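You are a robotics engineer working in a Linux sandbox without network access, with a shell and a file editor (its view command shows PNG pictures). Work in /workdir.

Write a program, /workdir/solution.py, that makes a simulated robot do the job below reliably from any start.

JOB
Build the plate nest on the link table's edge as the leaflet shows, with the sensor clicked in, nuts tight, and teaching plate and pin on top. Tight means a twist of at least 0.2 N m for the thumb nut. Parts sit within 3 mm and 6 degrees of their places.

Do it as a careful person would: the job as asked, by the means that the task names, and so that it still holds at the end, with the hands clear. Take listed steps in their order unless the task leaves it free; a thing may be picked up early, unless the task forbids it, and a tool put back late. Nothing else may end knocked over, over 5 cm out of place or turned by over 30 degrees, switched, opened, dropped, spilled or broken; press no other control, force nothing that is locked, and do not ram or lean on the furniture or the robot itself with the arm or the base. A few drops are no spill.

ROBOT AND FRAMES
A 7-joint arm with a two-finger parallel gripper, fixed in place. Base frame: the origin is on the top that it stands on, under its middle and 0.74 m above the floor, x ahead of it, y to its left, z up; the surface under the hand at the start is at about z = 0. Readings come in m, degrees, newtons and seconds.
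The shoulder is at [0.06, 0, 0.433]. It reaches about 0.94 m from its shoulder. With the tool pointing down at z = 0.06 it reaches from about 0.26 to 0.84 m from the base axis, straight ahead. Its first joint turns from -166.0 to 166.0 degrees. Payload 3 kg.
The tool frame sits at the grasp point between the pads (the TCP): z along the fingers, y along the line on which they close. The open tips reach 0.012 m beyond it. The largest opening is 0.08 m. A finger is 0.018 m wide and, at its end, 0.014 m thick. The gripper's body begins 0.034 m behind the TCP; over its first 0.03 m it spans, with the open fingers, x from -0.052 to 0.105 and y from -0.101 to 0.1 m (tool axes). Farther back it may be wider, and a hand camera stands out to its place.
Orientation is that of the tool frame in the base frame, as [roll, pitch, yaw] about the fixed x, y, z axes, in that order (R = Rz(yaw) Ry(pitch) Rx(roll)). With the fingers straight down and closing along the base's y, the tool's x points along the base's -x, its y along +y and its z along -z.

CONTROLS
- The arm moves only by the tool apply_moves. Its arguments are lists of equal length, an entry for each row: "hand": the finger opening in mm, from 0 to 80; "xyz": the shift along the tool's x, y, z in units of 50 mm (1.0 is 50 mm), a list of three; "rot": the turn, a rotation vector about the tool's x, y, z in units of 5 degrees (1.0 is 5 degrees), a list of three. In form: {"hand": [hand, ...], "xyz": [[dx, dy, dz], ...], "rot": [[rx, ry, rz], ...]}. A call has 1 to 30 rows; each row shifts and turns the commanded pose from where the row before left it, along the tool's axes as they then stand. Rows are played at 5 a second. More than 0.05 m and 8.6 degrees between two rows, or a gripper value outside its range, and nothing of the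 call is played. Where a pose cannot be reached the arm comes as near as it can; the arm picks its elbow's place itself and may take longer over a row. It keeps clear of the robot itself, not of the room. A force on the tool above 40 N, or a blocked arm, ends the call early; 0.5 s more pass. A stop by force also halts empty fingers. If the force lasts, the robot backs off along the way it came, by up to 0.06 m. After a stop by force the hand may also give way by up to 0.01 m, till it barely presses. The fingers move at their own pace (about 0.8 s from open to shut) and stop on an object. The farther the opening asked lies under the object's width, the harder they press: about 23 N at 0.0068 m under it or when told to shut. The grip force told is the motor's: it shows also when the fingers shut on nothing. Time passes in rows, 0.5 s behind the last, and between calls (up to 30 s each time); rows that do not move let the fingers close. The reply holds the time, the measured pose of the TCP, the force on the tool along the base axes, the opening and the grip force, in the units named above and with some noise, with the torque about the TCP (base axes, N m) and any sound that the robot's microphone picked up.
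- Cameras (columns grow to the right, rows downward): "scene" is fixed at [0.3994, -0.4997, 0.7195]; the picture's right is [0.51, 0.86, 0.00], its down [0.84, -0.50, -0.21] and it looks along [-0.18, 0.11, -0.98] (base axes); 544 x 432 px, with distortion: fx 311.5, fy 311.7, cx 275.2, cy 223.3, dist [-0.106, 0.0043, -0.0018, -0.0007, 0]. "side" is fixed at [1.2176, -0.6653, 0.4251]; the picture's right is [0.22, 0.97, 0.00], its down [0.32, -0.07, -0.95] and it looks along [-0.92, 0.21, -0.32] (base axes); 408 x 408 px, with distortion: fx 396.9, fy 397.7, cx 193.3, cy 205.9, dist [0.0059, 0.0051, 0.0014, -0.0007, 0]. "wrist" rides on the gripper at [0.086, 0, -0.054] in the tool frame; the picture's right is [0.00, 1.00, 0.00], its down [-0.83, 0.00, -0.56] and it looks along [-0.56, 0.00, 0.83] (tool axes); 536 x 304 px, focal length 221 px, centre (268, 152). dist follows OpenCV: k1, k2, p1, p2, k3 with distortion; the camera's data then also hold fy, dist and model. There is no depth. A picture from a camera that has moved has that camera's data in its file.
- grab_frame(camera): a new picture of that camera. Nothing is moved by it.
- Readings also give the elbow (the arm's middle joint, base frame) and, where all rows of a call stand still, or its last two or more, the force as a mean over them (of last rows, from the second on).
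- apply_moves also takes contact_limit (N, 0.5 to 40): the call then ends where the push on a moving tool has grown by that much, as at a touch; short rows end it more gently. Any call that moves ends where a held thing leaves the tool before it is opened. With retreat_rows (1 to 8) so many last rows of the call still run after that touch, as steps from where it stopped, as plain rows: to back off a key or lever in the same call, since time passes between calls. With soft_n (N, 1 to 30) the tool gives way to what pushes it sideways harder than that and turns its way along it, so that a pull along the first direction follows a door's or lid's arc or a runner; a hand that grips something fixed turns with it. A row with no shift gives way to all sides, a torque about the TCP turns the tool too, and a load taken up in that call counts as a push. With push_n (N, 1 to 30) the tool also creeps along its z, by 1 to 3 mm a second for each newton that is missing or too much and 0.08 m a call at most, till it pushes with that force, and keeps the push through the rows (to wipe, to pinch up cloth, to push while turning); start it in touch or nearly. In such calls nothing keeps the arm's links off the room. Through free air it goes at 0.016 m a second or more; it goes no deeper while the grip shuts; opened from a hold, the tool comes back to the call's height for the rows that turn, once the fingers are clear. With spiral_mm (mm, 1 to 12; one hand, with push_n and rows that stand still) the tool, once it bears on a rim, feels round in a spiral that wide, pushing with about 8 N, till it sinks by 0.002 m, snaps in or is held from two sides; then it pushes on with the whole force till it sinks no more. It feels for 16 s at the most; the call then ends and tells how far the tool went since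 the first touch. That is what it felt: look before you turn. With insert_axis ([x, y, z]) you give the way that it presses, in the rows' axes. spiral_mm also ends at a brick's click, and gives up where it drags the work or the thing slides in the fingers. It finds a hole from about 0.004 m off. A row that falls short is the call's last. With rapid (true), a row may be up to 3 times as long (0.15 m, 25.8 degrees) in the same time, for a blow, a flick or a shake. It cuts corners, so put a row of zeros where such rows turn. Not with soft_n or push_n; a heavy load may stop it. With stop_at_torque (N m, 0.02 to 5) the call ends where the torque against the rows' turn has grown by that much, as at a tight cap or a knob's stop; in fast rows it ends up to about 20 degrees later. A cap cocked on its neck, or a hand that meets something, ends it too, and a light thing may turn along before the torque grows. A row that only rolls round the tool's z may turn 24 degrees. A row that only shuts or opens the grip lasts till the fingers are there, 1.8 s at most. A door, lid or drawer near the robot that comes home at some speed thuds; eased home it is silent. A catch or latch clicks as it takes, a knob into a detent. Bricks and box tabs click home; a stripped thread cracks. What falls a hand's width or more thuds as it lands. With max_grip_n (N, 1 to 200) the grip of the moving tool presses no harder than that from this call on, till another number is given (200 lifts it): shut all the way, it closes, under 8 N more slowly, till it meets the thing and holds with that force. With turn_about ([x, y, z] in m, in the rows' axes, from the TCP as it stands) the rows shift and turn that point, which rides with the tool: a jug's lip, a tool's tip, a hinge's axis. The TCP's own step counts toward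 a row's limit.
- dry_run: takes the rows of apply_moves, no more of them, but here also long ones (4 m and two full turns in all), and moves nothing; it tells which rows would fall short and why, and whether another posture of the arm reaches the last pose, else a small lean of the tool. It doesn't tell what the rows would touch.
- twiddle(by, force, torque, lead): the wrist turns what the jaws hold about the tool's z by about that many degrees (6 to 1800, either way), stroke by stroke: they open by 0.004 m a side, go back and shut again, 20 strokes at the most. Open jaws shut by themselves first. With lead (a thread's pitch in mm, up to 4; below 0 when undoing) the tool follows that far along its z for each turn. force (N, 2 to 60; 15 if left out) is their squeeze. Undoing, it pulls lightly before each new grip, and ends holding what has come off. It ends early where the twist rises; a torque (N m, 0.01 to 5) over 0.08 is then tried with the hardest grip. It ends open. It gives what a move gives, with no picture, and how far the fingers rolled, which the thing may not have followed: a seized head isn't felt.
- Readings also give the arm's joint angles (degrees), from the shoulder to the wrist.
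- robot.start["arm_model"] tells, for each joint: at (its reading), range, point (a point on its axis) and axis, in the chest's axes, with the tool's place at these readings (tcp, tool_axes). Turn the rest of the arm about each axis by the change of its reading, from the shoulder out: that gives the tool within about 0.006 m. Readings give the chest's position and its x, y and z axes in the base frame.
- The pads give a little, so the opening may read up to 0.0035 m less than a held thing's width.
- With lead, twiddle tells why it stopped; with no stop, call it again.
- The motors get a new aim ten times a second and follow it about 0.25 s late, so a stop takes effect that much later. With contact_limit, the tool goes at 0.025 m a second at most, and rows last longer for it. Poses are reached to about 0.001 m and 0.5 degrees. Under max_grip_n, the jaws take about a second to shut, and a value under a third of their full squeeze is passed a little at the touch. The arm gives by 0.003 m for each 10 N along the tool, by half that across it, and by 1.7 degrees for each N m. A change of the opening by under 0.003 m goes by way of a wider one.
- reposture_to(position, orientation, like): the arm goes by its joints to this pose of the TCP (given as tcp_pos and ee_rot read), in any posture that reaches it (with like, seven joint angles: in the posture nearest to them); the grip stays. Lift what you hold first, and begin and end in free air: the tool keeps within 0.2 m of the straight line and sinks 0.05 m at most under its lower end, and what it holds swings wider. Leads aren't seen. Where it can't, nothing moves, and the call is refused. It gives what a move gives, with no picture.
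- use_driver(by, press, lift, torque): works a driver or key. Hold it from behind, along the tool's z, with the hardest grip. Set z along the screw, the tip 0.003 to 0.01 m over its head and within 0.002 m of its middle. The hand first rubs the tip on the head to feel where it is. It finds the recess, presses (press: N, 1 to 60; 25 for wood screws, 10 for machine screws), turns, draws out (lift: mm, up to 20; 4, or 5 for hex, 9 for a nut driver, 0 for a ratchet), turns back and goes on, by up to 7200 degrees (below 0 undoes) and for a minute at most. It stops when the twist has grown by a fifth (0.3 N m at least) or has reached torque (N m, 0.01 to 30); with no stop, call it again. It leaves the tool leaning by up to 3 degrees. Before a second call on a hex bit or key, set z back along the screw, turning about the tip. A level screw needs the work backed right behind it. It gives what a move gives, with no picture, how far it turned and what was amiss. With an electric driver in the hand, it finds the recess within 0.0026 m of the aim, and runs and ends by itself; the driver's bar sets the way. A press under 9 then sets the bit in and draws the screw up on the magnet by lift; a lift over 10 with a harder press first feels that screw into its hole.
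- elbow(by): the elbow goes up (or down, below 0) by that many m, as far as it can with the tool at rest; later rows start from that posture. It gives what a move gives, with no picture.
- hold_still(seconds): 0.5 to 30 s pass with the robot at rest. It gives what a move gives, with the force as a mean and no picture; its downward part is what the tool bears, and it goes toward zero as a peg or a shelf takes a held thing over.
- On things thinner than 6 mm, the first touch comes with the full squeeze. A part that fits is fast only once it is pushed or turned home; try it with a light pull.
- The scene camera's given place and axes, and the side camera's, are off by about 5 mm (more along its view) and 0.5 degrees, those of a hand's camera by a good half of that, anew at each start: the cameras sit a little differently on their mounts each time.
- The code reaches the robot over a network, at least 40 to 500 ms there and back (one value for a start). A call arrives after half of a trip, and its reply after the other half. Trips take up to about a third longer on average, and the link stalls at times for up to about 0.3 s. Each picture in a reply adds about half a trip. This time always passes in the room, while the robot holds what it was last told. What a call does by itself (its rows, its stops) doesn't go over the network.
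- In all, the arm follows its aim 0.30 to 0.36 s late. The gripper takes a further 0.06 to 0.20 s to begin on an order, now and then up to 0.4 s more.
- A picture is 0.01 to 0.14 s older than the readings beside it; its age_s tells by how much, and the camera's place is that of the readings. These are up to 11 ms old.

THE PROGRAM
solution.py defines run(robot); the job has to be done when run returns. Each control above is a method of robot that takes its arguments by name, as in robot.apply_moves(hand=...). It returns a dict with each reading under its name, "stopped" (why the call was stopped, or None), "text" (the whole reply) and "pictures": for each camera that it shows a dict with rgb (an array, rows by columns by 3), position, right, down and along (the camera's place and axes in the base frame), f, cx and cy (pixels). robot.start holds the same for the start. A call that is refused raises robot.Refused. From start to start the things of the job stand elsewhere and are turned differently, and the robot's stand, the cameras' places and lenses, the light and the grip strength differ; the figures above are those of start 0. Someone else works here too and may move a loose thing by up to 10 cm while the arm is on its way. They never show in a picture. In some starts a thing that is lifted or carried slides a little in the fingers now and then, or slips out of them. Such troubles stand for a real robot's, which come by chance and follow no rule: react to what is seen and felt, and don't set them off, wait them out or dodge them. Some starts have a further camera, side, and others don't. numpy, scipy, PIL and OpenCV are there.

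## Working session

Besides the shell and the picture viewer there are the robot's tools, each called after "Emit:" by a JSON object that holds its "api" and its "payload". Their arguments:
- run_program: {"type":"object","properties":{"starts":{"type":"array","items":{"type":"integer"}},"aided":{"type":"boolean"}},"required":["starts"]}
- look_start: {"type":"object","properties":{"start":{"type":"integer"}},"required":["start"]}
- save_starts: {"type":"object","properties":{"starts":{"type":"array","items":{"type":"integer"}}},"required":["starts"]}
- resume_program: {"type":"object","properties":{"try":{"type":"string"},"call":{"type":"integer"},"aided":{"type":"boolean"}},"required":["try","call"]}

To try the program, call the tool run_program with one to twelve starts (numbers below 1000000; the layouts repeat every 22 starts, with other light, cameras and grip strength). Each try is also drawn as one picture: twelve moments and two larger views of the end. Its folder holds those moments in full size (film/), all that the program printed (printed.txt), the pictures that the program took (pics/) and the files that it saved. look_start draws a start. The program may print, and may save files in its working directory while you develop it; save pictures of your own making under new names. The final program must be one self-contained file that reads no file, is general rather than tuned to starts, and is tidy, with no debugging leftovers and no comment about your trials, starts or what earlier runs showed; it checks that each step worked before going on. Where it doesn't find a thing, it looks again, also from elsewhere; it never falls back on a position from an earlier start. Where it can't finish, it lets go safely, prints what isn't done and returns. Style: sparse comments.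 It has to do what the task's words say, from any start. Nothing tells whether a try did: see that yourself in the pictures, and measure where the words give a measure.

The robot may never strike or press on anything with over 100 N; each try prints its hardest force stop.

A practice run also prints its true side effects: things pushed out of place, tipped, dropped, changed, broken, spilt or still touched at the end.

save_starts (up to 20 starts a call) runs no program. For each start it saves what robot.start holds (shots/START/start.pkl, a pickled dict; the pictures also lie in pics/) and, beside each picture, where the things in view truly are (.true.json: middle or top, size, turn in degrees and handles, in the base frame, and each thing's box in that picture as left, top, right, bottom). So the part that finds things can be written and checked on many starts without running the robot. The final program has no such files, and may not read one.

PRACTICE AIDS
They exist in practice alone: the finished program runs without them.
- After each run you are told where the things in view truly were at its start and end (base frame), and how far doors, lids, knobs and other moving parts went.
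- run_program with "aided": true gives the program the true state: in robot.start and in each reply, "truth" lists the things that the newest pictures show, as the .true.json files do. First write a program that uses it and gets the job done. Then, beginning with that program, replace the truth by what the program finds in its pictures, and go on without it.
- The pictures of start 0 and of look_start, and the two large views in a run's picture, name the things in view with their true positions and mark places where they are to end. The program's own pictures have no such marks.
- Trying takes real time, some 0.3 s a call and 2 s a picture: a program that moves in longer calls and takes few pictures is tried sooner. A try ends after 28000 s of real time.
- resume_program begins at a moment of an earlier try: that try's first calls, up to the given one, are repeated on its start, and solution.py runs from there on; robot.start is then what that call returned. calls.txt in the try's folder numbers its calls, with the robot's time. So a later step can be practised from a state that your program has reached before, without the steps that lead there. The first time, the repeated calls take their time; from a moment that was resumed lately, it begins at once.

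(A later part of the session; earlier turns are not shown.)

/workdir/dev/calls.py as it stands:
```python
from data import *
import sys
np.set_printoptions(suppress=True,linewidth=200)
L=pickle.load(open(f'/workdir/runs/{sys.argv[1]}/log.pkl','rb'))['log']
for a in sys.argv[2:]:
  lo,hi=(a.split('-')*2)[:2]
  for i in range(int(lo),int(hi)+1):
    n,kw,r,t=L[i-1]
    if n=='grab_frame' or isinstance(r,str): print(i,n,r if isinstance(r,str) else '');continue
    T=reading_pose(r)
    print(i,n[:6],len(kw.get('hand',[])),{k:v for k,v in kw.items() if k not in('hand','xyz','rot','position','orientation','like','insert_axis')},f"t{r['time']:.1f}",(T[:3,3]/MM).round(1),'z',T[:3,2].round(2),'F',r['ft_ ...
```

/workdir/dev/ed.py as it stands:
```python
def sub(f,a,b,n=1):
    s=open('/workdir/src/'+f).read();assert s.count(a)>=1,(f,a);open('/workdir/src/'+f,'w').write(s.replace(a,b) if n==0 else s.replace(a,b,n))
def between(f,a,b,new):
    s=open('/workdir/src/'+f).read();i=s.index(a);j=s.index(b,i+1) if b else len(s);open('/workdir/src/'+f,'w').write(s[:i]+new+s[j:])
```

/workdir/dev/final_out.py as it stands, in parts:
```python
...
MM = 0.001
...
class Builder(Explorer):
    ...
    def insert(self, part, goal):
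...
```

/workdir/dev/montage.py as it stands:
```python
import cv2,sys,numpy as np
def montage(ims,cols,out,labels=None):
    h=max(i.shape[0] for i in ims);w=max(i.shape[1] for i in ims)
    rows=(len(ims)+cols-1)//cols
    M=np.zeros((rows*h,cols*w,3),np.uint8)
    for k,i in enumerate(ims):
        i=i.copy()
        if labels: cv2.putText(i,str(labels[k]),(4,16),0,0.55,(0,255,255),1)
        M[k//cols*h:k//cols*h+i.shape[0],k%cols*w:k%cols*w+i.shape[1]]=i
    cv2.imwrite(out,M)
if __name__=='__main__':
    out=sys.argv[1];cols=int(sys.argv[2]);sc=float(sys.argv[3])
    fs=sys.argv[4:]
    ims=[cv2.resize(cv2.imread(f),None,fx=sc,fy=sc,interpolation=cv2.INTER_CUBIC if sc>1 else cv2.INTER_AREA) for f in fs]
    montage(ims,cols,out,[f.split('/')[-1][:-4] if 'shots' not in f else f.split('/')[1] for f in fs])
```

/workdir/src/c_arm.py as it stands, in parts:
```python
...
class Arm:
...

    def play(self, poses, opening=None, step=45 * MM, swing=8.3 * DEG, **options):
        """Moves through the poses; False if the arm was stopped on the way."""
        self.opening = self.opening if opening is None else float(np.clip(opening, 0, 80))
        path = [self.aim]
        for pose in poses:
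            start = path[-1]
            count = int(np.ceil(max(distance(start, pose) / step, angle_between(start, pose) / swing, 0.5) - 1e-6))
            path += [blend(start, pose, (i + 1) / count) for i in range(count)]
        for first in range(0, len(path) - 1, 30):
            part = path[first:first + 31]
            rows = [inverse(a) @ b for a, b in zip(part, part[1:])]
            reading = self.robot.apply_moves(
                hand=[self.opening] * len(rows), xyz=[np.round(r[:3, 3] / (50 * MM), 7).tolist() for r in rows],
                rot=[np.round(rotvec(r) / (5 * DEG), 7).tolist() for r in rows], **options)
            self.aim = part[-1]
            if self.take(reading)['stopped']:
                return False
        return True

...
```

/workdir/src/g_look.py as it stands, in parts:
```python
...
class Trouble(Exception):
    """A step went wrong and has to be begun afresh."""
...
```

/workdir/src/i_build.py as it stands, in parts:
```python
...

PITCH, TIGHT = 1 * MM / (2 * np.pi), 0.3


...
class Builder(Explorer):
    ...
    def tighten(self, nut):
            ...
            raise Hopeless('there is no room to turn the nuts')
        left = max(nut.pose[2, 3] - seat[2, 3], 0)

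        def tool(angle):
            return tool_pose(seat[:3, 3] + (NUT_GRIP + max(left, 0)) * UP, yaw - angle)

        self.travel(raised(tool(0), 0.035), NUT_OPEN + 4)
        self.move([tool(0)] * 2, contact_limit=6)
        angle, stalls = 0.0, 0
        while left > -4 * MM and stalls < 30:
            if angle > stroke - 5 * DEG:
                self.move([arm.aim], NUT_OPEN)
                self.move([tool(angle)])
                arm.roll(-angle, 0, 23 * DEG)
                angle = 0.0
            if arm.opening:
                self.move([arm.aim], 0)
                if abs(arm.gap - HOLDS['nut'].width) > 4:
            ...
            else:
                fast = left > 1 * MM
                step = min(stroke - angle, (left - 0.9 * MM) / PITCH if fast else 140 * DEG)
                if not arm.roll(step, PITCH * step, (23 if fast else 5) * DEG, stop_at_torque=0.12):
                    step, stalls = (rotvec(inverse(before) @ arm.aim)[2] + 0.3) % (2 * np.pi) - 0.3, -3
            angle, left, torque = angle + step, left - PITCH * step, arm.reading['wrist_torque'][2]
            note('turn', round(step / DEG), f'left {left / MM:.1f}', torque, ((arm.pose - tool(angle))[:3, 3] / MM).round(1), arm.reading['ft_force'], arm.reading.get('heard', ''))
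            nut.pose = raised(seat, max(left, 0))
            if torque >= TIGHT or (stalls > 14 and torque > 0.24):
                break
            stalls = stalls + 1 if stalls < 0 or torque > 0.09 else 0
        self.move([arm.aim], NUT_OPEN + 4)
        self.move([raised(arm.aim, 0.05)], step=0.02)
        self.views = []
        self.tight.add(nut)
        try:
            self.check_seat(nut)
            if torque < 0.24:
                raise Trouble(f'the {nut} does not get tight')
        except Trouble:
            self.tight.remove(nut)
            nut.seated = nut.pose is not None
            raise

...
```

```bash
cd /workdir && grep -n -B8 -A4 "stopped on its way" src/*.py; python3 - <<'E'
import glob,re
for f in sorted(glob.glob('/workdir/runs/02[479]_start*/notes.txt')):
    if '132' in f: continue
    seq=[]
    for l in open(f):
        m=re.match(r'\[\d+\] turn (-?\d+) left (\S+) (\S+)',l)
        if m: seq.append((int(m[1]),float(m[2]),float(m[3])))
        elif ' seat ' in l and seq:
            print(f[-22:-10],len(seq),' '.join(f'{a}:{t:.2f}' for a,le,t in seq if le<0.35)[-170:]);seq=[]
E
python3 dev/calls.py 029_start132 180-195; sed -n 30,45p runs/028_start123/calls.txt | tr '\n' ';'
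```

```text
src/g_look.py-47-        for pose, joints in swings:
src/g_look.py-48-            try:
src/g_look.py-49-                arm.reposture(pose, joints)
src/g_look.py-50-            except self.robot.Refused:
src/g_look.py-51-                between = [arm.model.forward(q)[0] for q in np.linspace(arm.joints, joints, 9)[1:-1]]
src/g_look.py-52-                arm.play(between + [pose] * 3, step=0.03)
src/g_look.py-53-            if arm.reading['stopped'] or distance(arm.pose, pose) > 0.02:
src/g_look.py-54-                arm.aim = arm.pose
src/g_look.py:55:                raise Trouble('the arm was stopped on its way')
src/g_look.py-56-        if distance(arm.aim, goal) > 0.1 * MM:
src/g_look.py-57-            self.move([goal] * 3)
src/g_look.py-58-
src/g_look.py-59-    def move(self, poses, opening=None, **options):
src/g_look.py-60-        if not self.arm.play(poses, opening, **options):
src/g_look.py:61:            raise Trouble('the arm was stopped on its way')
src/g_look.py-62-
src/g_look.py-63-    def look(self):
src/g_look.py-64-        self.patience -= 1
src/g_look.py-65-        if self.patience < 0:
024_start100 16 130:0.11 4:0.06 1:-0.07 4:0.16 4:0.19 0:-0.04 4:0.38
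024_start100 15 130:0.09 4:-0.11 4:0.07 4:0.17 11:-0.25 4:0.35
024_start101 14 130:-0.14 4:0.07 4:0.17 1:-0.10 4:0.31
024_start101 24 130:0.03 9:-0.14 4:0.10 4:0.16 2:-0.16 4:0.07 4:0.02 0:-0.19 4:0.14 4:0.22 1:-0.23 4:0.27 4:0.25 1:-0.33 4:0.33
024_start102 19 130:0.11 4:0.07 8:-0.16 4:0.17 4:0.10 8:-0.18 4:0.05 4:0.28 16:-0.38 4:0.37
024_start102 21 130:0.09 5:-0.09 4:0.16 4:0.15 1:-0.22 4:-0.01 4:0.28 0:-0.21 4:0.27 4:0.23 13:-0.29 4:0.33
024_start103 16 130:0.05 63:-0.06 4:0.13 4:0.12 19:-0.21 4:0.24 4:0.34
024_start103 21 130:-0.05 16:-0.11 4:0.18 4:0.16 5:-0.03 4:0.29 4:-0.02 1:-0.06 4:0.22 4:-0.01 14:-0.32 4:0.36
024_start104 18 130:0.07 2:-0.14 4:0.15 4:-0.04 0:-0.16 4:-0.04 4:0.17 4:-0.28 4:0.36
024_start104 15 130:0.08 14:-0.04 4:0.11 4:0.29 22:-0.34 4:0.35
024_start105 72 7 21:0.01 4:0.24 4:0.21 24:0.02 4:0.20 4:0.13 18:-0.05 4:0.28 4:0.23 140:-0.04 1:-0.23 4:0.21 4:0.23 91:0.23 4:0.14 4:0.07 15:-0.08 4:0.26 4:0.20 140:-0.05 2:-0.25 4:0.30
024_start105 59 4 4:0.15 23:-0.02 4:0.24 4:0.18 22:0.04 4:0.21 4:0.15 22:-0.02 4:0.23 4:0.22 100:0.02 11:-0.19 4:0.26 4:0.22 140:0.03 2:-0.20 4:0.16 4:0.21 101:0.11 4:0.06 9:-0.12 4:0.30
024_start106 18 130:0.12 4:0.11 4:0.13 4:0.21 4:0.28 4:0.29 4:0.29 4:0.26 4:0.32
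024_start106 15 130:0.08 14:-0.19 4:0.26 4:0.18 5:-0.34 4:0.37
024_start107 18 130:0.05 11:-0.12 4:0.08 4:0.18 4:-0.20 4:0.21 4:0.23 1:-0.28 4:0.32
024_start107 18 130:-0.01 4:-0.11 4:0.08 4:0.22 0:-0.19 4:0.17 4:0.21 0:-0.26 4:0.32
024_start108 15 130:-0.01 2:-0.09 4:0.21 4:0.15 9:-0.31 4:0.33
024_start108 39 -0.20 4:0.29 4:0.21 26:0.00 4:0.24 4:0.22 53:-0.03 4:0.20 4:0.19 21:0.00 4:0.28 4:0.24 23:-0.01 4:0.27 4:0.14 25:0.00 4:0.16 4:0.18 19:-0.04 4:0.21 4:0.19 19:-0.02 4:0.32
024_start109 15 130:0.11 4:0.13 4:0.10 4:0.29 4:0.27 4:0.30
024_start109 15 130:0.05 3:-0.15 4:0.11 4:0.16 12:-0.31 4:0.31
024_start110 18 130:0.07 6:-0.11 4:0.15 4:0.13 2:-0.16 4:0.25 4:0.29 2:-0.28 4:0.34
024_start110 18 130:-0.03 16:-0.12 4:0.15 4:0.08 8:-0.26 4:0.29 4:0.26 1:-0.34 4:0.37
024_start111 17 128:-0.11 4:0.19 4:0.20 5:-0.01 4:0.26 4:0.19 24:-0.21 4:0.30
024_start111 73 .16 100:0.09 1:-0.12 4:0.06 4:0.01 5:-0.17 4:0.29 4:0.23 140:0.01 2:-0.24 4:0.29 4:0.23 97:0.21 4:0.10 4:0.04 9:-0.04 4:0.21 4:0.23 23:-0.02 4:0.29 4:0.23 22:-0.04 4:0.30
027_start112 16 130:-0.06 20:-0.08 4:0.16 4:0.07 11:-0.30 4:0.27 4:0.39
027_start112 15 130:0.05 12:-0.15 4:0.18 4:0.23 0:-0.16 4:0.36
027_start113 18 125:-0.10 4:0.16 4:0.07 13:-0.17 4:0.29 4:0.25 10:-0.20 4:0.18 4:0.35
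027_start113 15 130:0.03 21:-0.15 4:0.16 4:0.22 5:-0.26 4:0.34
027_start114 15 130:0.00 44:-0.11 4:0.17 4:0.19 6:-0.26 4:0.32
027_start114 16 130:0.02 8:-0.14 4:0.14 4:0.18 24:-0.23 4:0.23 4:0.42
027_start115 16 130:0.05 15:-0.08 4:0.12 4:0.13 7:-0.21 4:0.04 4:0.34
027_start115 16 130:0.13 4:0.03 17:-0.16 4:0.15 4:0.21 1:-0.19 4:0.31
027_start116 29 130:0.06 2:-0.14 4:0.12 4:0.24 11:-0.21 4:0.27 4:0.22 26:-0.01 4:0.27 4:0.18 24:-0.03 4:0.21 4:0.24 18:-0.05 4:0.29 4:0.20 25:-0.02 4:0.26 4:0.15 115:0.32
027_start116 19 130:0.09 6:-0.09 4:0.12 4:0.13 0:-0.15 4:0.10 4:0.18 0:-0.25 4:0.25 4:0.34
027_start117 16 130:0.01 45:-0.12 4:0.15 4:0.17 8:-0.29 4:0.29 4:0.33
027_start117 16 130:0.03 10:-0.13 4:0.09 4:0.17 11:-0.19 4:0.26 4:0.34
027_start118 15 130:0.09 5:-0.08 4:0.09 4:0.18 33:-0.35 4:0.32
027_start118 22 130:0.07 4:-0.14 4:0.15 4:0.19 0:-0.16 4:0.26 4:0.28 8:-0.20 4:0.26 4:0.25 140:0.06 4:-0.12 4:0.35
027_start119 16 130:0.10 4:0.06 5:-0.17 4:0.24 4:0.20 7:-0.36 4:0.42
027_start119 16 130:0.07 10:-0.11 4:0.09 4:0.11 0:-0.19 4:0.22 4:0.39
027_start120 23 130:0.13 4:0.11 4:0.15 4:0.27 4:0.17 4:0.20 4:0.28 4:0.22 4:0.13 4:0.13 4:0.10 4:0.09 7:-0.15 4:0.38
027_start120 15 130:0.07 7:-0.08 4:0.04 4:0.17 23:-0.20 4:0.31
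027_start121 18 130:0.01 5:-0.14 4:0.14 4:0.19 2:-0.21 4:0.18 4:0.29 2:-0.22 4:0.34
027_start121 15 130:0.05 9:-0.17 4:0.26 4:0.20 1:-0.30 4:0.32
027_start122 30 130:0.04 9:-0.11 4:0.14 4:0.19 1:-0.16 4:0.14 4:0.23 1:-0.29 4:0.26 4:0.08 -1:-0.06 4:0.10 4:0.19 24:-0.04 4:0.10 4:0.20 21:-0.05 4:0.28 4:0.25 23:-0.05 4:0.32
027_start122 15 130:0.05 14:-0.08 4:0.13 4:0.08 11:-0.26 4:0.36
029_start123 18 130:0.00 8:-0.13 4:0.17 4:0.16 13:-0.21 4:0.27 4:0.28 0:-0.27 4:0.31
029_start123 18 130:0.03 6:-0.08 4:0.11 4:0.16 20:-0.22 4:0.21 4:0.29 3:-0.39 4:0.42
029_start124 16 130:0.02 19:-0.10 4:0.11 4:0.11 7:-0.21 4:0.24 4:0.34
029_start124 17 128:-0.08 4:0.09 4:0.17 20:-0.20 4:0.26 4:0.28 8:-0.05 4:0.41
029_start134 18 130:0.07 4:-0.13 4:0.13 4:0.01 9:-0.23 4:0.29 4:0.07 1:-0.33 4:0.46
029_start134 15 130:0.07 7:-0.11 4:0.25 4:0.15 8:-0.09 4:0.31
180 apply_ 1 {} t374.3 [ 270.1 -350.5   96.3] z [-0. -0. -1.] F [-0.9, -0.5, -0.2] T [0.08, -0.15, 0.01] gap 26.5  
181 apply_ 29 {'stop_at_torque': 0.12} t375.6 [ 269.9 -349.8   96.2] z [ 0. -0. -1.] F [-1.2, 0.5, 0.3] T [0.02, 0.06, -0.08] gap 26.5  stopped in row 3: the torque grew by the amount asked; the c
182 apply_ 2 {} t377.0 [ 270.1 -350.2   96.2] z [ 0. -0. -1.] F [-0.3, -0.3, 0.8] T [0.01, -0.06, 0.06] gap 26.2  
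183 apply_ 2 {} t378.3 [ 270.1 -350.1   96.2] z [ 0. -0. -1.] F [-0.1, 0.2, 0.5] T [0.03, -0.06, 0.05] gap 26.1  
184 apply_ 29 {'stop_at_torque': 0.12} t379.8 [ 270.1 -350.1   96.2] z [ 0.  0. -1.] F [0.4, 0.2, -0.3] T [-0.06, -0.03, -0.12] gap 26.3  stopped in row 4: the torque grew by the amount asked; the c
185 apply_ 2 {} t381.1 [ 270.1 -350.1   96.1] z [-0. -0. -1.] F [-0.3, -0.3, 0.1] T [-0.04, 0.04, 0.13] gap 26.3  
186 apply_ 2 {} t382.4 [ 270.1 -350.1   96.1] z [-0. -0. -1.] F [0.4, -0.2, -0.2] T [-0.05, -0.09, 0.2] gap 26.3  
187 apply_ 29 {'stop_at_torque': 0.12} t383.8 [ 270.1 -350.3   96.1] z [-0.  0. -1.] F [1.6, -0.7, -0.2] T [0.02, 0.03, -0.23] gap 26.3  stopped in row 3: the torque grew by the amount asked; the c
188 apply_ 2 {} t386.0 [ 270.1 -350.1   96.1] z [-0.  0. -1.] F [0.3, 1.0, -0.1] T [0.1, 0.14, 0.13] gap 26.3  
189 apply_ 2 {} t387.4 [ 270.1 -350.    96.2] z [-0.  0. -1.] F [-0.8, -1.2, -2.1] T [0.0, -0.02, 0.29] gap 26.3  
190 apply_ 29 {'stop_at_torque': 0.12} t396.2 [ 270.  -349.9   97.2] z [ 0. -0. -1.] F [0.2, 0.3, 2.8] T [0.1, -0.1, -0.07] gap 26.0  
191 apply_ 18 {'stop_at_torque': 0.12} t397.8 [ 270.3 -350.6   97.3] z [ 0. -0. -1.] F [0.0, -0.1, 1.7] T [-0.02, 0.02, -0.2] gap 25.9  stopped in row 3: the torque grew by the amount asked; the c
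192 apply_ 2 {} t399.1 [ 270.2 -350.5   97.4] z [ 0. -0. -1.] F [-0.2, -0.4, -2.6] T [0.01, 0.0, 0.29] gap 25.8  
193 apply_ 2 {} t400.4 [ 270.2 -350.7   97.5] z [ 0. -0. -1.] F [-1.3, 0.0, -0.3] T [-0.02, 0.01, 0.23] gap 26.4  
194 apply_ 15 {'stop_at_torque': 0.12} t405.2 [ 270.2 -349.9   97.2] z [ 0. -0. -1.] F [-0.7, 0.7, 0.3] T [0.02, 0.04, 0.14] gap 26.6  
195 apply_ 1 {} t407.3 [ 270.2 -349.9   97.2] z [ 0. -0. -1.] F [0.5, 0.7, 0.6] T [0.0, -0.02, 0.0] gap 36.5  
30 76.9 s reposture_to;31 78.7 s apply_moves;32 79.0 s grab_frame;33 81.0 s apply_moves;34 83.6 s apply_moves;35 85.0 s apply_moves;36 86.8 s apply_moves;37 87.1 s grab_frame;38 89.0 s apply_moves;39 92.6 s reposture_to;40 92.9 s grab_frame;41 96.9 s apply_moves;42 97.2 s grab_frame;43 99.5 s apply_moves;44 101.2 s apply_moves;45 103.5 s apply_moves;
```

```bash
cd /workdir && cat src/g_look.py
```

```text
# ---------------------------------------------------------------- moving about and looking

PATIENCE = 100  # pictures for one part


class Trouble(Exception):
    """A step went wrong and has to be begun afresh."""


class Replan(Exception):
    """Things do not lie quite as the plan had them."""


class Hopeless(Exception):
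    """The job cannot be finished."""


class Explorer:
    """Moves the hand through free space and keeps the scene up to date from its pictures."""

    def __init__(self, robot):
        self.robot, self.arm, self.lens, self.scene = robot, Arm(robot), Lens(), Scene()
        self.optics = robot.start['pictures']['wrist']
        self.overview = View(robot.start['pictures']['scene'], Lens(), self.arm.pose, self.arm.gap, fixed=True)
        self.scene.add_table(self.overview)
        self.views, self.held, self.last_seen, self.patience = [], None, {}, PATIENCE

    def room(self, *but):
        return Room(self.scene.known(self.held, *but), self.arm.model)

    def floor(self):
        """Until the tall things are known the hand stays above them."""
        return 0.33 if self.scene.leaflet.pose is None or self.scene.link.pose is None else 0.0

    def travel(self, goal, opening=None, like=None):
        arm = self.arm
        opening = arm.opening if opening is None else opening
        width = arm.gap if self.held else max(opening, arm.gap)
        route = self.room().route(arm.pose, arm.joints, goal, width, self.held, self.floor(), like)
        if route is None:
            raise Trouble('there is no free way for the arm')
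        rise, swings = route
        if distance(rise, arm.pose) > 2 * MM or opening != arm.opening:
            self.move([rise], opening)
        for pose, joints in swings:
            try:
                arm.reposture(pose, joints)
            except self.robot.Refused:
                between = [arm.model.forward(q)[0] for q in np.linspace(arm.joints, joints, 9)[1:-1]]
                arm.play(between + [pose] * 3, step=0.03)
            if arm.reading['stopped'] or distance(arm.pose, pose) > 0.02:
                arm.aim = arm.pose
                raise Trouble('the arm was stopped on its way')
        if distance(arm.aim, goal) > 0.1 * MM:
            self.move([goal] * 3)

    def move(self, poses, opening=None, **options):
        if not self.arm.play(poses, opening, **options):
            raise Trouble('the arm was stopped on its way')

    def look(self):
        self.patience -= 1
        if self.patience < 0:
            raise Hopeless('more looking brings nothing')
        if self.held:
            self.held.pose = self.arm.pose @ self.held.grip
        picture = self.robot.grab_frame(camera='wrist')['pictures']['wrist']
        view = View(picture, self.lens, self.arm.pose, self.arm.gap + 2 * bool(self.held))
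        self.views = self.views[-19:] + [view]
        return view

    def viewpoints(self, aim, ranges):
        """Sights of a point from all round."""
        for span, pitch, yaw in itertools.product(ranges, (30, 5), range(0, 360, 40)):
            camera = self.lens.camera(tool_pose((0, 0, 0), yaw * DEG, pitch * DEG))
            place = aim - span * unit(camera[:3, 2] - 0.12 * camera[:3, 1]) - camera[:3, 3]
            place[2] = max(place[2], self.floor())
            tool = tool_pose(place, yaw * DEG, pitch * DEG)
            yield Sight(self.optics, self.lens.camera(tool), tool, 80)

    def visit(self, sights, worth):
        """Takes a picture from the best of the sights that the arm can get to."""
        room, options = self.room(), []
        for value, sight in sorted(((worth(s), s) for s in sights), key=lambda pair: -pair[0]):
            joints = room.posture(sight.tool) if value > 0 and room.hand_gap(sight.tool, 80) > 14 * MM else None
            if joints is not None:
                options.append((value / (1 + 0.08 * np.abs(joints - self.arm.joints).sum()), sight.tool))
            if len(options) == 8:
                break
        for _, tool in sorted(options, key=lambda option: -option[0]):
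            if room.route(self.arm.pose, self.arm.joints, tool, 80, None, self.floor()):
                self.travel(tool, 80)
                return self.look()
        return None

    def look_closer(self, thing):
        spots, others = apply(thing.pose, thing.spots), self.scene.known(thing)
        before = [unit(view.eye - thing.centre) for view in self.views if view.shows(spots, others).mean() > 0.5]

        def worth(sight):
            ray = sight.eye - thing.centre
            novelty = min([np.linalg.norm(unit(ray) - earlier) for earlier in before] + [0.6])
            return sight.shows(spots, others).mean() ** 2 * (0.2 + novelty) / np.linalg.norm(ray)

        span = 0.15 + 1.5 * thing.shape.radius
        return self.visit(self.viewpoints(thing.centre, (span, span + 0.06)), worth)

    def look_further(self, centre, radius, span):
        """Looks at the stretch of table that has been seen least."""
        scene, shoulder = self.scene, self.arm.model.shoulder
        cells = disc(0.9, 0.03) + (shoulder[0], shoulder[1], 0.015)
        cells = cells[scene.inland(cells) > 0]
        for thing in scene.known():
            cells = cells[thing.bulk.depth(apply(inverse(thing.pose), cells)) > 3 * MM]
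        tall = [t for t in scene.known() if t.shape.radius > 0.12]

        def seen(sight):
            return sight.shows(cells, tall) * (0.4 / np.linalg.norm(cells - sight.eye, axis=1)) ** 2

        need = np.exp(-1.5 * sum(map(seen, self.views), np.zeros(len(cells))))
        need /= 1 + (np.linalg.norm((cells - centre)[:, :2], axis=1) / radius) ** 4
        cells, need = cells[need > 0.03 * need.max()], need[need > 0.03 * need.max()]
        nearby = np.linalg.norm(cells[::3, None] - cells, axis=2) < 0.35 * span
        aims = distinct(cells[::3][np.argsort(-(nearby @ need))], 0.4 * span)[:3]
        sights = [sight for aim in aims for sight in self.viewpoints(aim, [span])]
        return self.visit(sights, lambda sight: need @ np.minimum(seen(sight), 1))

    def locate(self, thing, fits, fallen):
        """Gives a thing the best place that the pictures offer, and tells how well it fits."""
        key = thing.kind, thing.colour
        if key not in fits:
            views = self.views + [self.overview] * (thing is self.scene.leaflet)
            fits[key] = self.scene.fits(thing, views, fallen, self.last_seen.get(thing))
        for fit in fits[key]:
            if fit.likely and self.scene.room_for(thing, fit.pose):
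                thing.pose = fit.pose
                return fit
        return None

    def confirm(self, thing, fits, fallen):
        """Finds a thing; where the pictures leave a doubt it looks from nearer."""
        doubted = []
        for _ in range(4):
            thing.pose = None
            fit = self.locate(thing, fits, fallen)
            note(thing, fit)
            if fit is None or sum(distance(fit.pose, pose) < 0.012 for pose in doubted) > 1:
                return
            if fit.sure and (doubted or upright(fit.pose) and not fallen):
                return
            doubted.append(fit.pose)
            if self.look_closer(thing):
                fits.clear()
            elif fit.sure or thing not in self.scene.parts or (fallen and thing not in self.last_seen):
                return
            elif fallen:
                self.scene.letdowns += [(thing.kind, thing.centre)] * 3
            else:
                break
        thing.pose = None

    def survey(self, things, centre, radius, fallen=False):
        """Looks over the table till these things are found, or more pictures bring nothing."""
        for count in range(14):
            fits = {}
            for thing in self.scene.missing():
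                if thing in things and self.views:
                    self.confirm(thing, fits, thing in self.scene.parts and (fallen or count % 3 == 2))
            if all(thing.pose is not None for thing in things):
                return True
            wide = count % 4 == 3 if fallen else count < 6
            view = self.look_further(centre, radius * (1 + count / 6), 0.4 if wide or self.floor() else 0.23)
            if view:
                self.scene.add_table(view)
        return False

    def explore(self):
        scene, leaflet = self.scene, self.scene.leaflet
        guess = max(scene.link_fits([self.overview]), key=lambda fit: fit.score, default=None)
        centre = guess.pose[:3, 3] if guess and guess.likely else self.arm.pose[:3, 3]
        note('guess', guess)
        if not self.survey([scene.link, leaflet], centre, 0.3):
            raise Trouble('the link table and the leaflet were not both found')
        self.calibrate()
        self.survey(scene.missing(), scene.link.centre, 0.42)
        leaflet.pose = polish(leaflet, leaflet.pose, self.views, scene.known(leaflet), LYING, spread=4).pose

    def calibrate(self):
        """Learns how the camera sits from pictures of the link table with only the last joint turned."""
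        link, views, room = self.scene.link, [], self.room()
        place = apply(link.pose, (0, 0, 0.155))
        outward = np.arctan2(*(place - self.arm.model.shoulder)[1::-1])
        for roll in (-190, -100, -10, 80):
            tool = tool_pose(place, outward + (180 - roll) * DEG)
            if room.hand_gap(tool, 80) > 13 * MM and room.posture(tool) is not None:
                self.travel(tool, 80)
                views.append(self.look())
        for spread in (12, 20, 8):
            calibrate(self.lens, link, views, self.scene.known(link), spread)
            if Fit(link, link.pose, views, self.scene.known(link)).edge > 0.45:
                break
        for view in self.views:
            view.place(self.lens.camera(view.tool))
        note('mount', (self.lens.mount[:3] / MM).round(2), (self.lens.mount[3:] / DEG).round(2), [Fit(link, link.pose, [view], self.scene.known(link)) for view in views])
```

```bash
cd /workdir && cat runs/0[12]*/notes.txt | grep STOP | sed -E 's/^\[[0-9]+\] STOP //; s/row [0-9]+/row N/; s/[0-9.]+ N/X N/' | cut -c1-110 | sort | uniq -c | sort -rn; grep -l "was missed" runs/0*/notes.txt; grep -B4 -A2 -E "STOP.*(exceed|above|over|limit)" runs/02*/notes.txt | cut -c1-220 | head -60; python3 - <<'E'
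import sys,glob,cv2
sys.path.insert(0,'dev')
from montage import montage
p=sorted(glob.glob('runs/028_start123/pics/*wrist.png'));print([x.split('/')[-1][:3] for x in p])
p=[x for x in p if 40<=int(x.split('/')[-1][:3])<=80][:9]
montage([cv2.imread(x) for x in p],3,'view/s123.png',[x.split('/')[-1][:3] for x in p])
E
sed -n 39,60p runs/028_start123/calls.txt | tr '\n' ';'
```

```text
    449 apply_moves stopped in row N: it sank and bears again, or is held from two sides; the commanded pose is now th
    359 apply_moves stopped in row N: the torque grew by the amount asked; the commanded pose is now the measured one
    115 apply_moves stopped in row N: the force on the tool changed by as much as was asked; the commanded pose now li
     16 reposture_to the held thing left the tool; the commanded pose is now the measured one
     13 apply_moves stopped in row N: the force on the tool passed its limit at X N (the readings are from after the s
     11 apply_moves stopped in row N: the held thing left the tool; the commanded pose is now the measured one
      2 twiddle the twist at the wrist rose to the torque asked for
runs/018_start33/notes.txt
runs/024_start110/notes.txt
runs/029_start124/notes.txt
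runs/021_start8/notes.txt-[37] PLAN sensor inf None
runs/021_start8/notes.txt-[37] OUT sensor inf None None [0.075 0.075 0.   ]
runs/021_start8/notes.txt-[41] hover sensor e0.42 c0.97 px193 at [613.4 -27.6   7.8] up0.00 [ 0.3 -0.2 -0. ]
runs/021_start8/notes.txt-[44] STOP apply_moves stopped in row 7: the force on the tool changed by as much as was asked; the commanded pose now lies on the row's line, as far along as the 
runs/021_start8/notes.txt:[45] STOP apply_moves stopped in row 26: the force on the tool passed its limit at 40 N (the readings are from after the stop); the commanded pose is now the meas
runs/021_start8/notes.txt-[45] slid [0.5 0.3 0.9] [ 53.6  51.1 -16. ] [75. 75.  0.]
runs/021_start8/notes.txt-[48] hover sensor e0.01 c0.00 px193 at [663.   29.5   7.8] up0.00 [-4.  6. -0.]
--
runs/024_start107/notes.txt-[531] OUT pin inf None None
runs/024_start107/notes.txt-[533] hover pin e0.22 c0.63 px76 at [ 364.9 -492.     0.8] up0.74 2 [0.6 0.2 0. ]
runs/024_start107/notes.txt-[535] at pin e0.22 c0.63 px78 at [ 365.  -491.9    0.8] up0.74 [0.  0.1 0. ] arm [-0.6 -1.4  0.3]
runs/024_start107/notes.txt-[536] gap 14.9 25.7
runs/024_start107/notes.txt:[537] STOP apply_moves stopped in row 5: the force on the tool passed its limit at 55 N (the readings are from after the stop); the commanded pose is now the measu
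runs/024_start107/notes.txt-[537] TROUBLE the arm was stopped on its way
runs/024_start107/notes.txt-[542] pin e0.34 c0.63 px146 at [ 383.2 -537.3    7.9] up0.00
--
runs/024_start110/notes.txt-[177] seat first nut e0.37 c0.97 px222 at [ 270.1 -350.1   80.2] up1.00 [-0.1  0.1  0.5] 0.1 proud e0.37 [-0.1 -0.3  1. ]
runs/024_start110/notes.txt-[177] PLAN second nut 0.4 ((0, 0, 0), 0.0)
runs/024_start110/notes.txt-[181] hover second nut e0.48 c0.97 px207 at [ 203.1 -486.5    0. ] up1.00 1 [-0.6  0.9  0. ]
runs/024_start110/notes.txt-[183] at second nut e0.48 c0.99 px523 at [ 2.031e+02 -4.868e+02 -1.000e-01] up1.00 [ 0.  -0.3 -0.1] arm [-1.1  0.5  1.9]
runs/024_start110/notes.txt:[184] STOP apply_moves stopped in row 1: the force on the tool passed its limit at 40 N (the readings are from after the stop); the commanded pose is now the measu
runs/024_start110/notes.txt-[184] gap 36.6
runs/024_start110/notes.txt-[185] TROUBLE the second nut was missed
['000', '002', '005', '008', '010', '014', '017', '019', '022', '024', '029', '032', '041', '047', '051', '054', '060', '064', '067', '073', '079', '083', '085', '091', '094', '100', '103', '106', '111', '117', '182', '186', '188', '193', '199', '264', '268', '270', '276', '278', '280', '286', '290', '292', '297', '303', '307', '309', '313', '319', '322', '324', '330', '332', '336', '338', '344', '350', '354', '356', '362', '368', '372', '374', '380', '386']
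39 92.6 s reposture_to;40 92.9 s grab_frame;41 96.9 s apply_moves;42 97.2 s grab_frame;43 99.5 s apply_moves;44 101.2 s apply_moves;45 103.5 s apply_moves;46 107.0 s reposture_to;47 107.3 s grab_frame;48 110.7 s apply_moves;49 114.4 s reposture_to;50 114.8 s grab_frame;51 118.8 s apply_moves;52 119.1 s grab_frame;53 121.1 s apply_moves;54 124.6 s apply_moves;55 126.0 s apply_moves;56 130.1 s reposture_to;57 130.4 s grab_frame;58 132.4 s apply_moves;59 142.2 s apply_moves;60 144.1 s apply_moves;
```

View /workdir/view/s123.png

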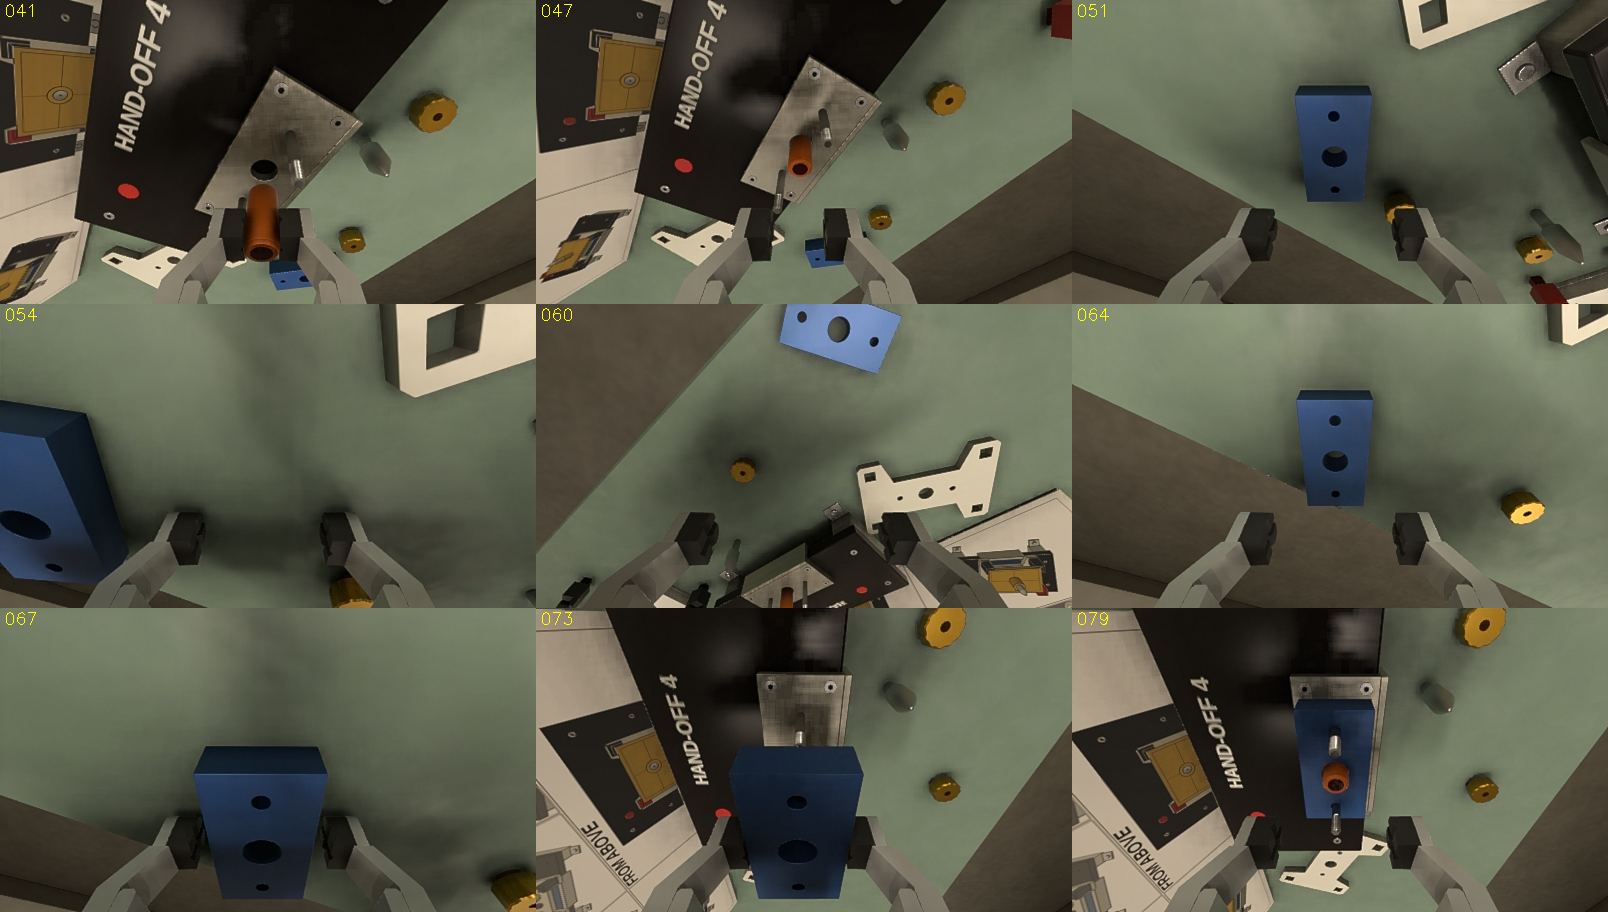

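```bash
cd /workdir && python3 - <<'E'
exec(open('/workdir/dev/ed.py').read())
sub('i_build.py',"PITCH, TIGHT = 1 * MM / (2 * np.pi), 0.3\n","PITCH = 1 * MM / (2 * np.pi)\nTIGHT, ENOUGH = 0.28, 0.23  # N m; a weak grip slips before the first\n",1)
sub('i_build.py',"angle, stalls = 0.0, 0\n","angle, stalls, strains = 0.0, 0, 0\n",1)
sub('i_build.py',"""            if torque >= TIGHT or (stalls > 14 and torque > 0.24):
""","""            strains += torque > 0.19
            if torque >= np.interp(strains, (4, 12), (TIGHT, ENOUGH)):
""",1)
sub('i_build.py',"            if torque < 0.24:\n","            if torque < ENOUGH:\n",1)
sub('g_look.py',"""                arm.aim = arm.pose
                raise Trouble('the arm was stopped on its way')
""","""                arm.aim = arm.pose
                raise Trouble(arm.complaint())
""",1)
sub('g_look.py',"raise Trouble('the arm was stopped on its way')","raise Trouble(self.arm.complaint())",1)
sub('c_arm.py',"    def play(self, poses,","""    def complaint(self):
        return re.sub(r'^stopped.*?: |( \\(|;).*', '', self.reading['stopped'] or 'the arm fell short')

    def play(self, poses,""",1)
E
diff -r src bak/src_027; ls runs/024_start110/log.pkl && python3 dev/calls.py 024_start110 180-187; python3 dev/calls.py 029_start132 19-24; python3 - <<'E'
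import re
for s in ["stopped in row 2: the held thing left the tool; the commanded pose is now the measured one","the held thing left the tool; the commanded","stopped in row 1: the force on the tool passed its limit at 40 N (the readings are from after the stop); the commanded pose"]:
    print(re.sub(r'^stopped.*?: |( \(|;).*', '', s))
E
```

```text
diff -r src/c_arm.py bak/src_027/c_arm.py
103,105d102
<     def complaint(self):
<         return re.sub(r'^stopped.*?: |( \(|;).*', '', self.reading['stopped'] or 'the arm fell short')
< 
diff -r src/g_look.py bak/src_027/g_look.py
55c55
<                 raise Trouble(arm.complaint())
---
>                 raise Trouble('the arm was stopped on its way')
61c61
<             raise Trouble(self.arm.complaint())
---
>             raise Trouble('the arm was stopped on its way')
diff -r src/i_build.py bak/src_027/i_build.py
5,6c5
< PITCH = 1 * MM / (2 * np.pi)
< TIGHT, ENOUGH = 0.28, 0.23  # N m; a weak grip slips before the first
---
> PITCH, TIGHT = 1 * MM / (2 * np.pi), 0.3
297c296
<         angle, stalls, strains = 0.0, 0, 0
---
>         angle, stalls = 0.0, 0
321,322c320
<             strains += torque > 0.19
<             if torque >= np.interp(strains, (4, 12), (TIGHT, ENOUGH)):
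---
>             if torque >= TIGHT or (stalls > 14 and torque > 0.24):
331c329
<             if torque < ENOUGH:
---
>             if torque < 0.24:
19 repost 0 {} t36.1 [ -18.3 -249.7   80. ] z [-0.02  0.17 -0.98] F [-0.3, -0.1, -0.4] T [0.03, -0.02, -0.01] gap 49.9  
20 grab_frame 
21 apply_ 3 {'contact_limit': 6} t40.7 [ -20.9 -237.2   13.7] z [-0.01  0.17 -0.98] F [-0.8, 0.1, -0.3] T [0.01, -0.04, 0.05] gap 49.9  stopped in row 3: the force on the tool changed by as much a
22 apply_ 2 {} t42.1 [ -20.5 -241.6   38.5] z [-0.01  0.17 -0.98] F [-0.5, -0.3, 0.9] T [-0.01, -0.04, 0.01] gap 49.9  
23 apply_ 2 {} t43.8 [ -19.  -240.3  121.6] z [-0.01  0.17 -0.99] F [0.0, 0.0, 0.3] T [0.03, -0.01, 0.01] gap 79.7  
24 repost 0 {} t46.0 [  64.8 -245.8  199.1] z [-0.25  0.43 -0.87] F [0.0, -0.4, 0.8] T [0.02, 0.02, 0.01] gap 79.7  
the held thing left the tool
the held thing left the tool
the force on the tool passed its limit at 40 Nls: cannot access 'runs/024_start110/log.pkl': No such file or directory
```

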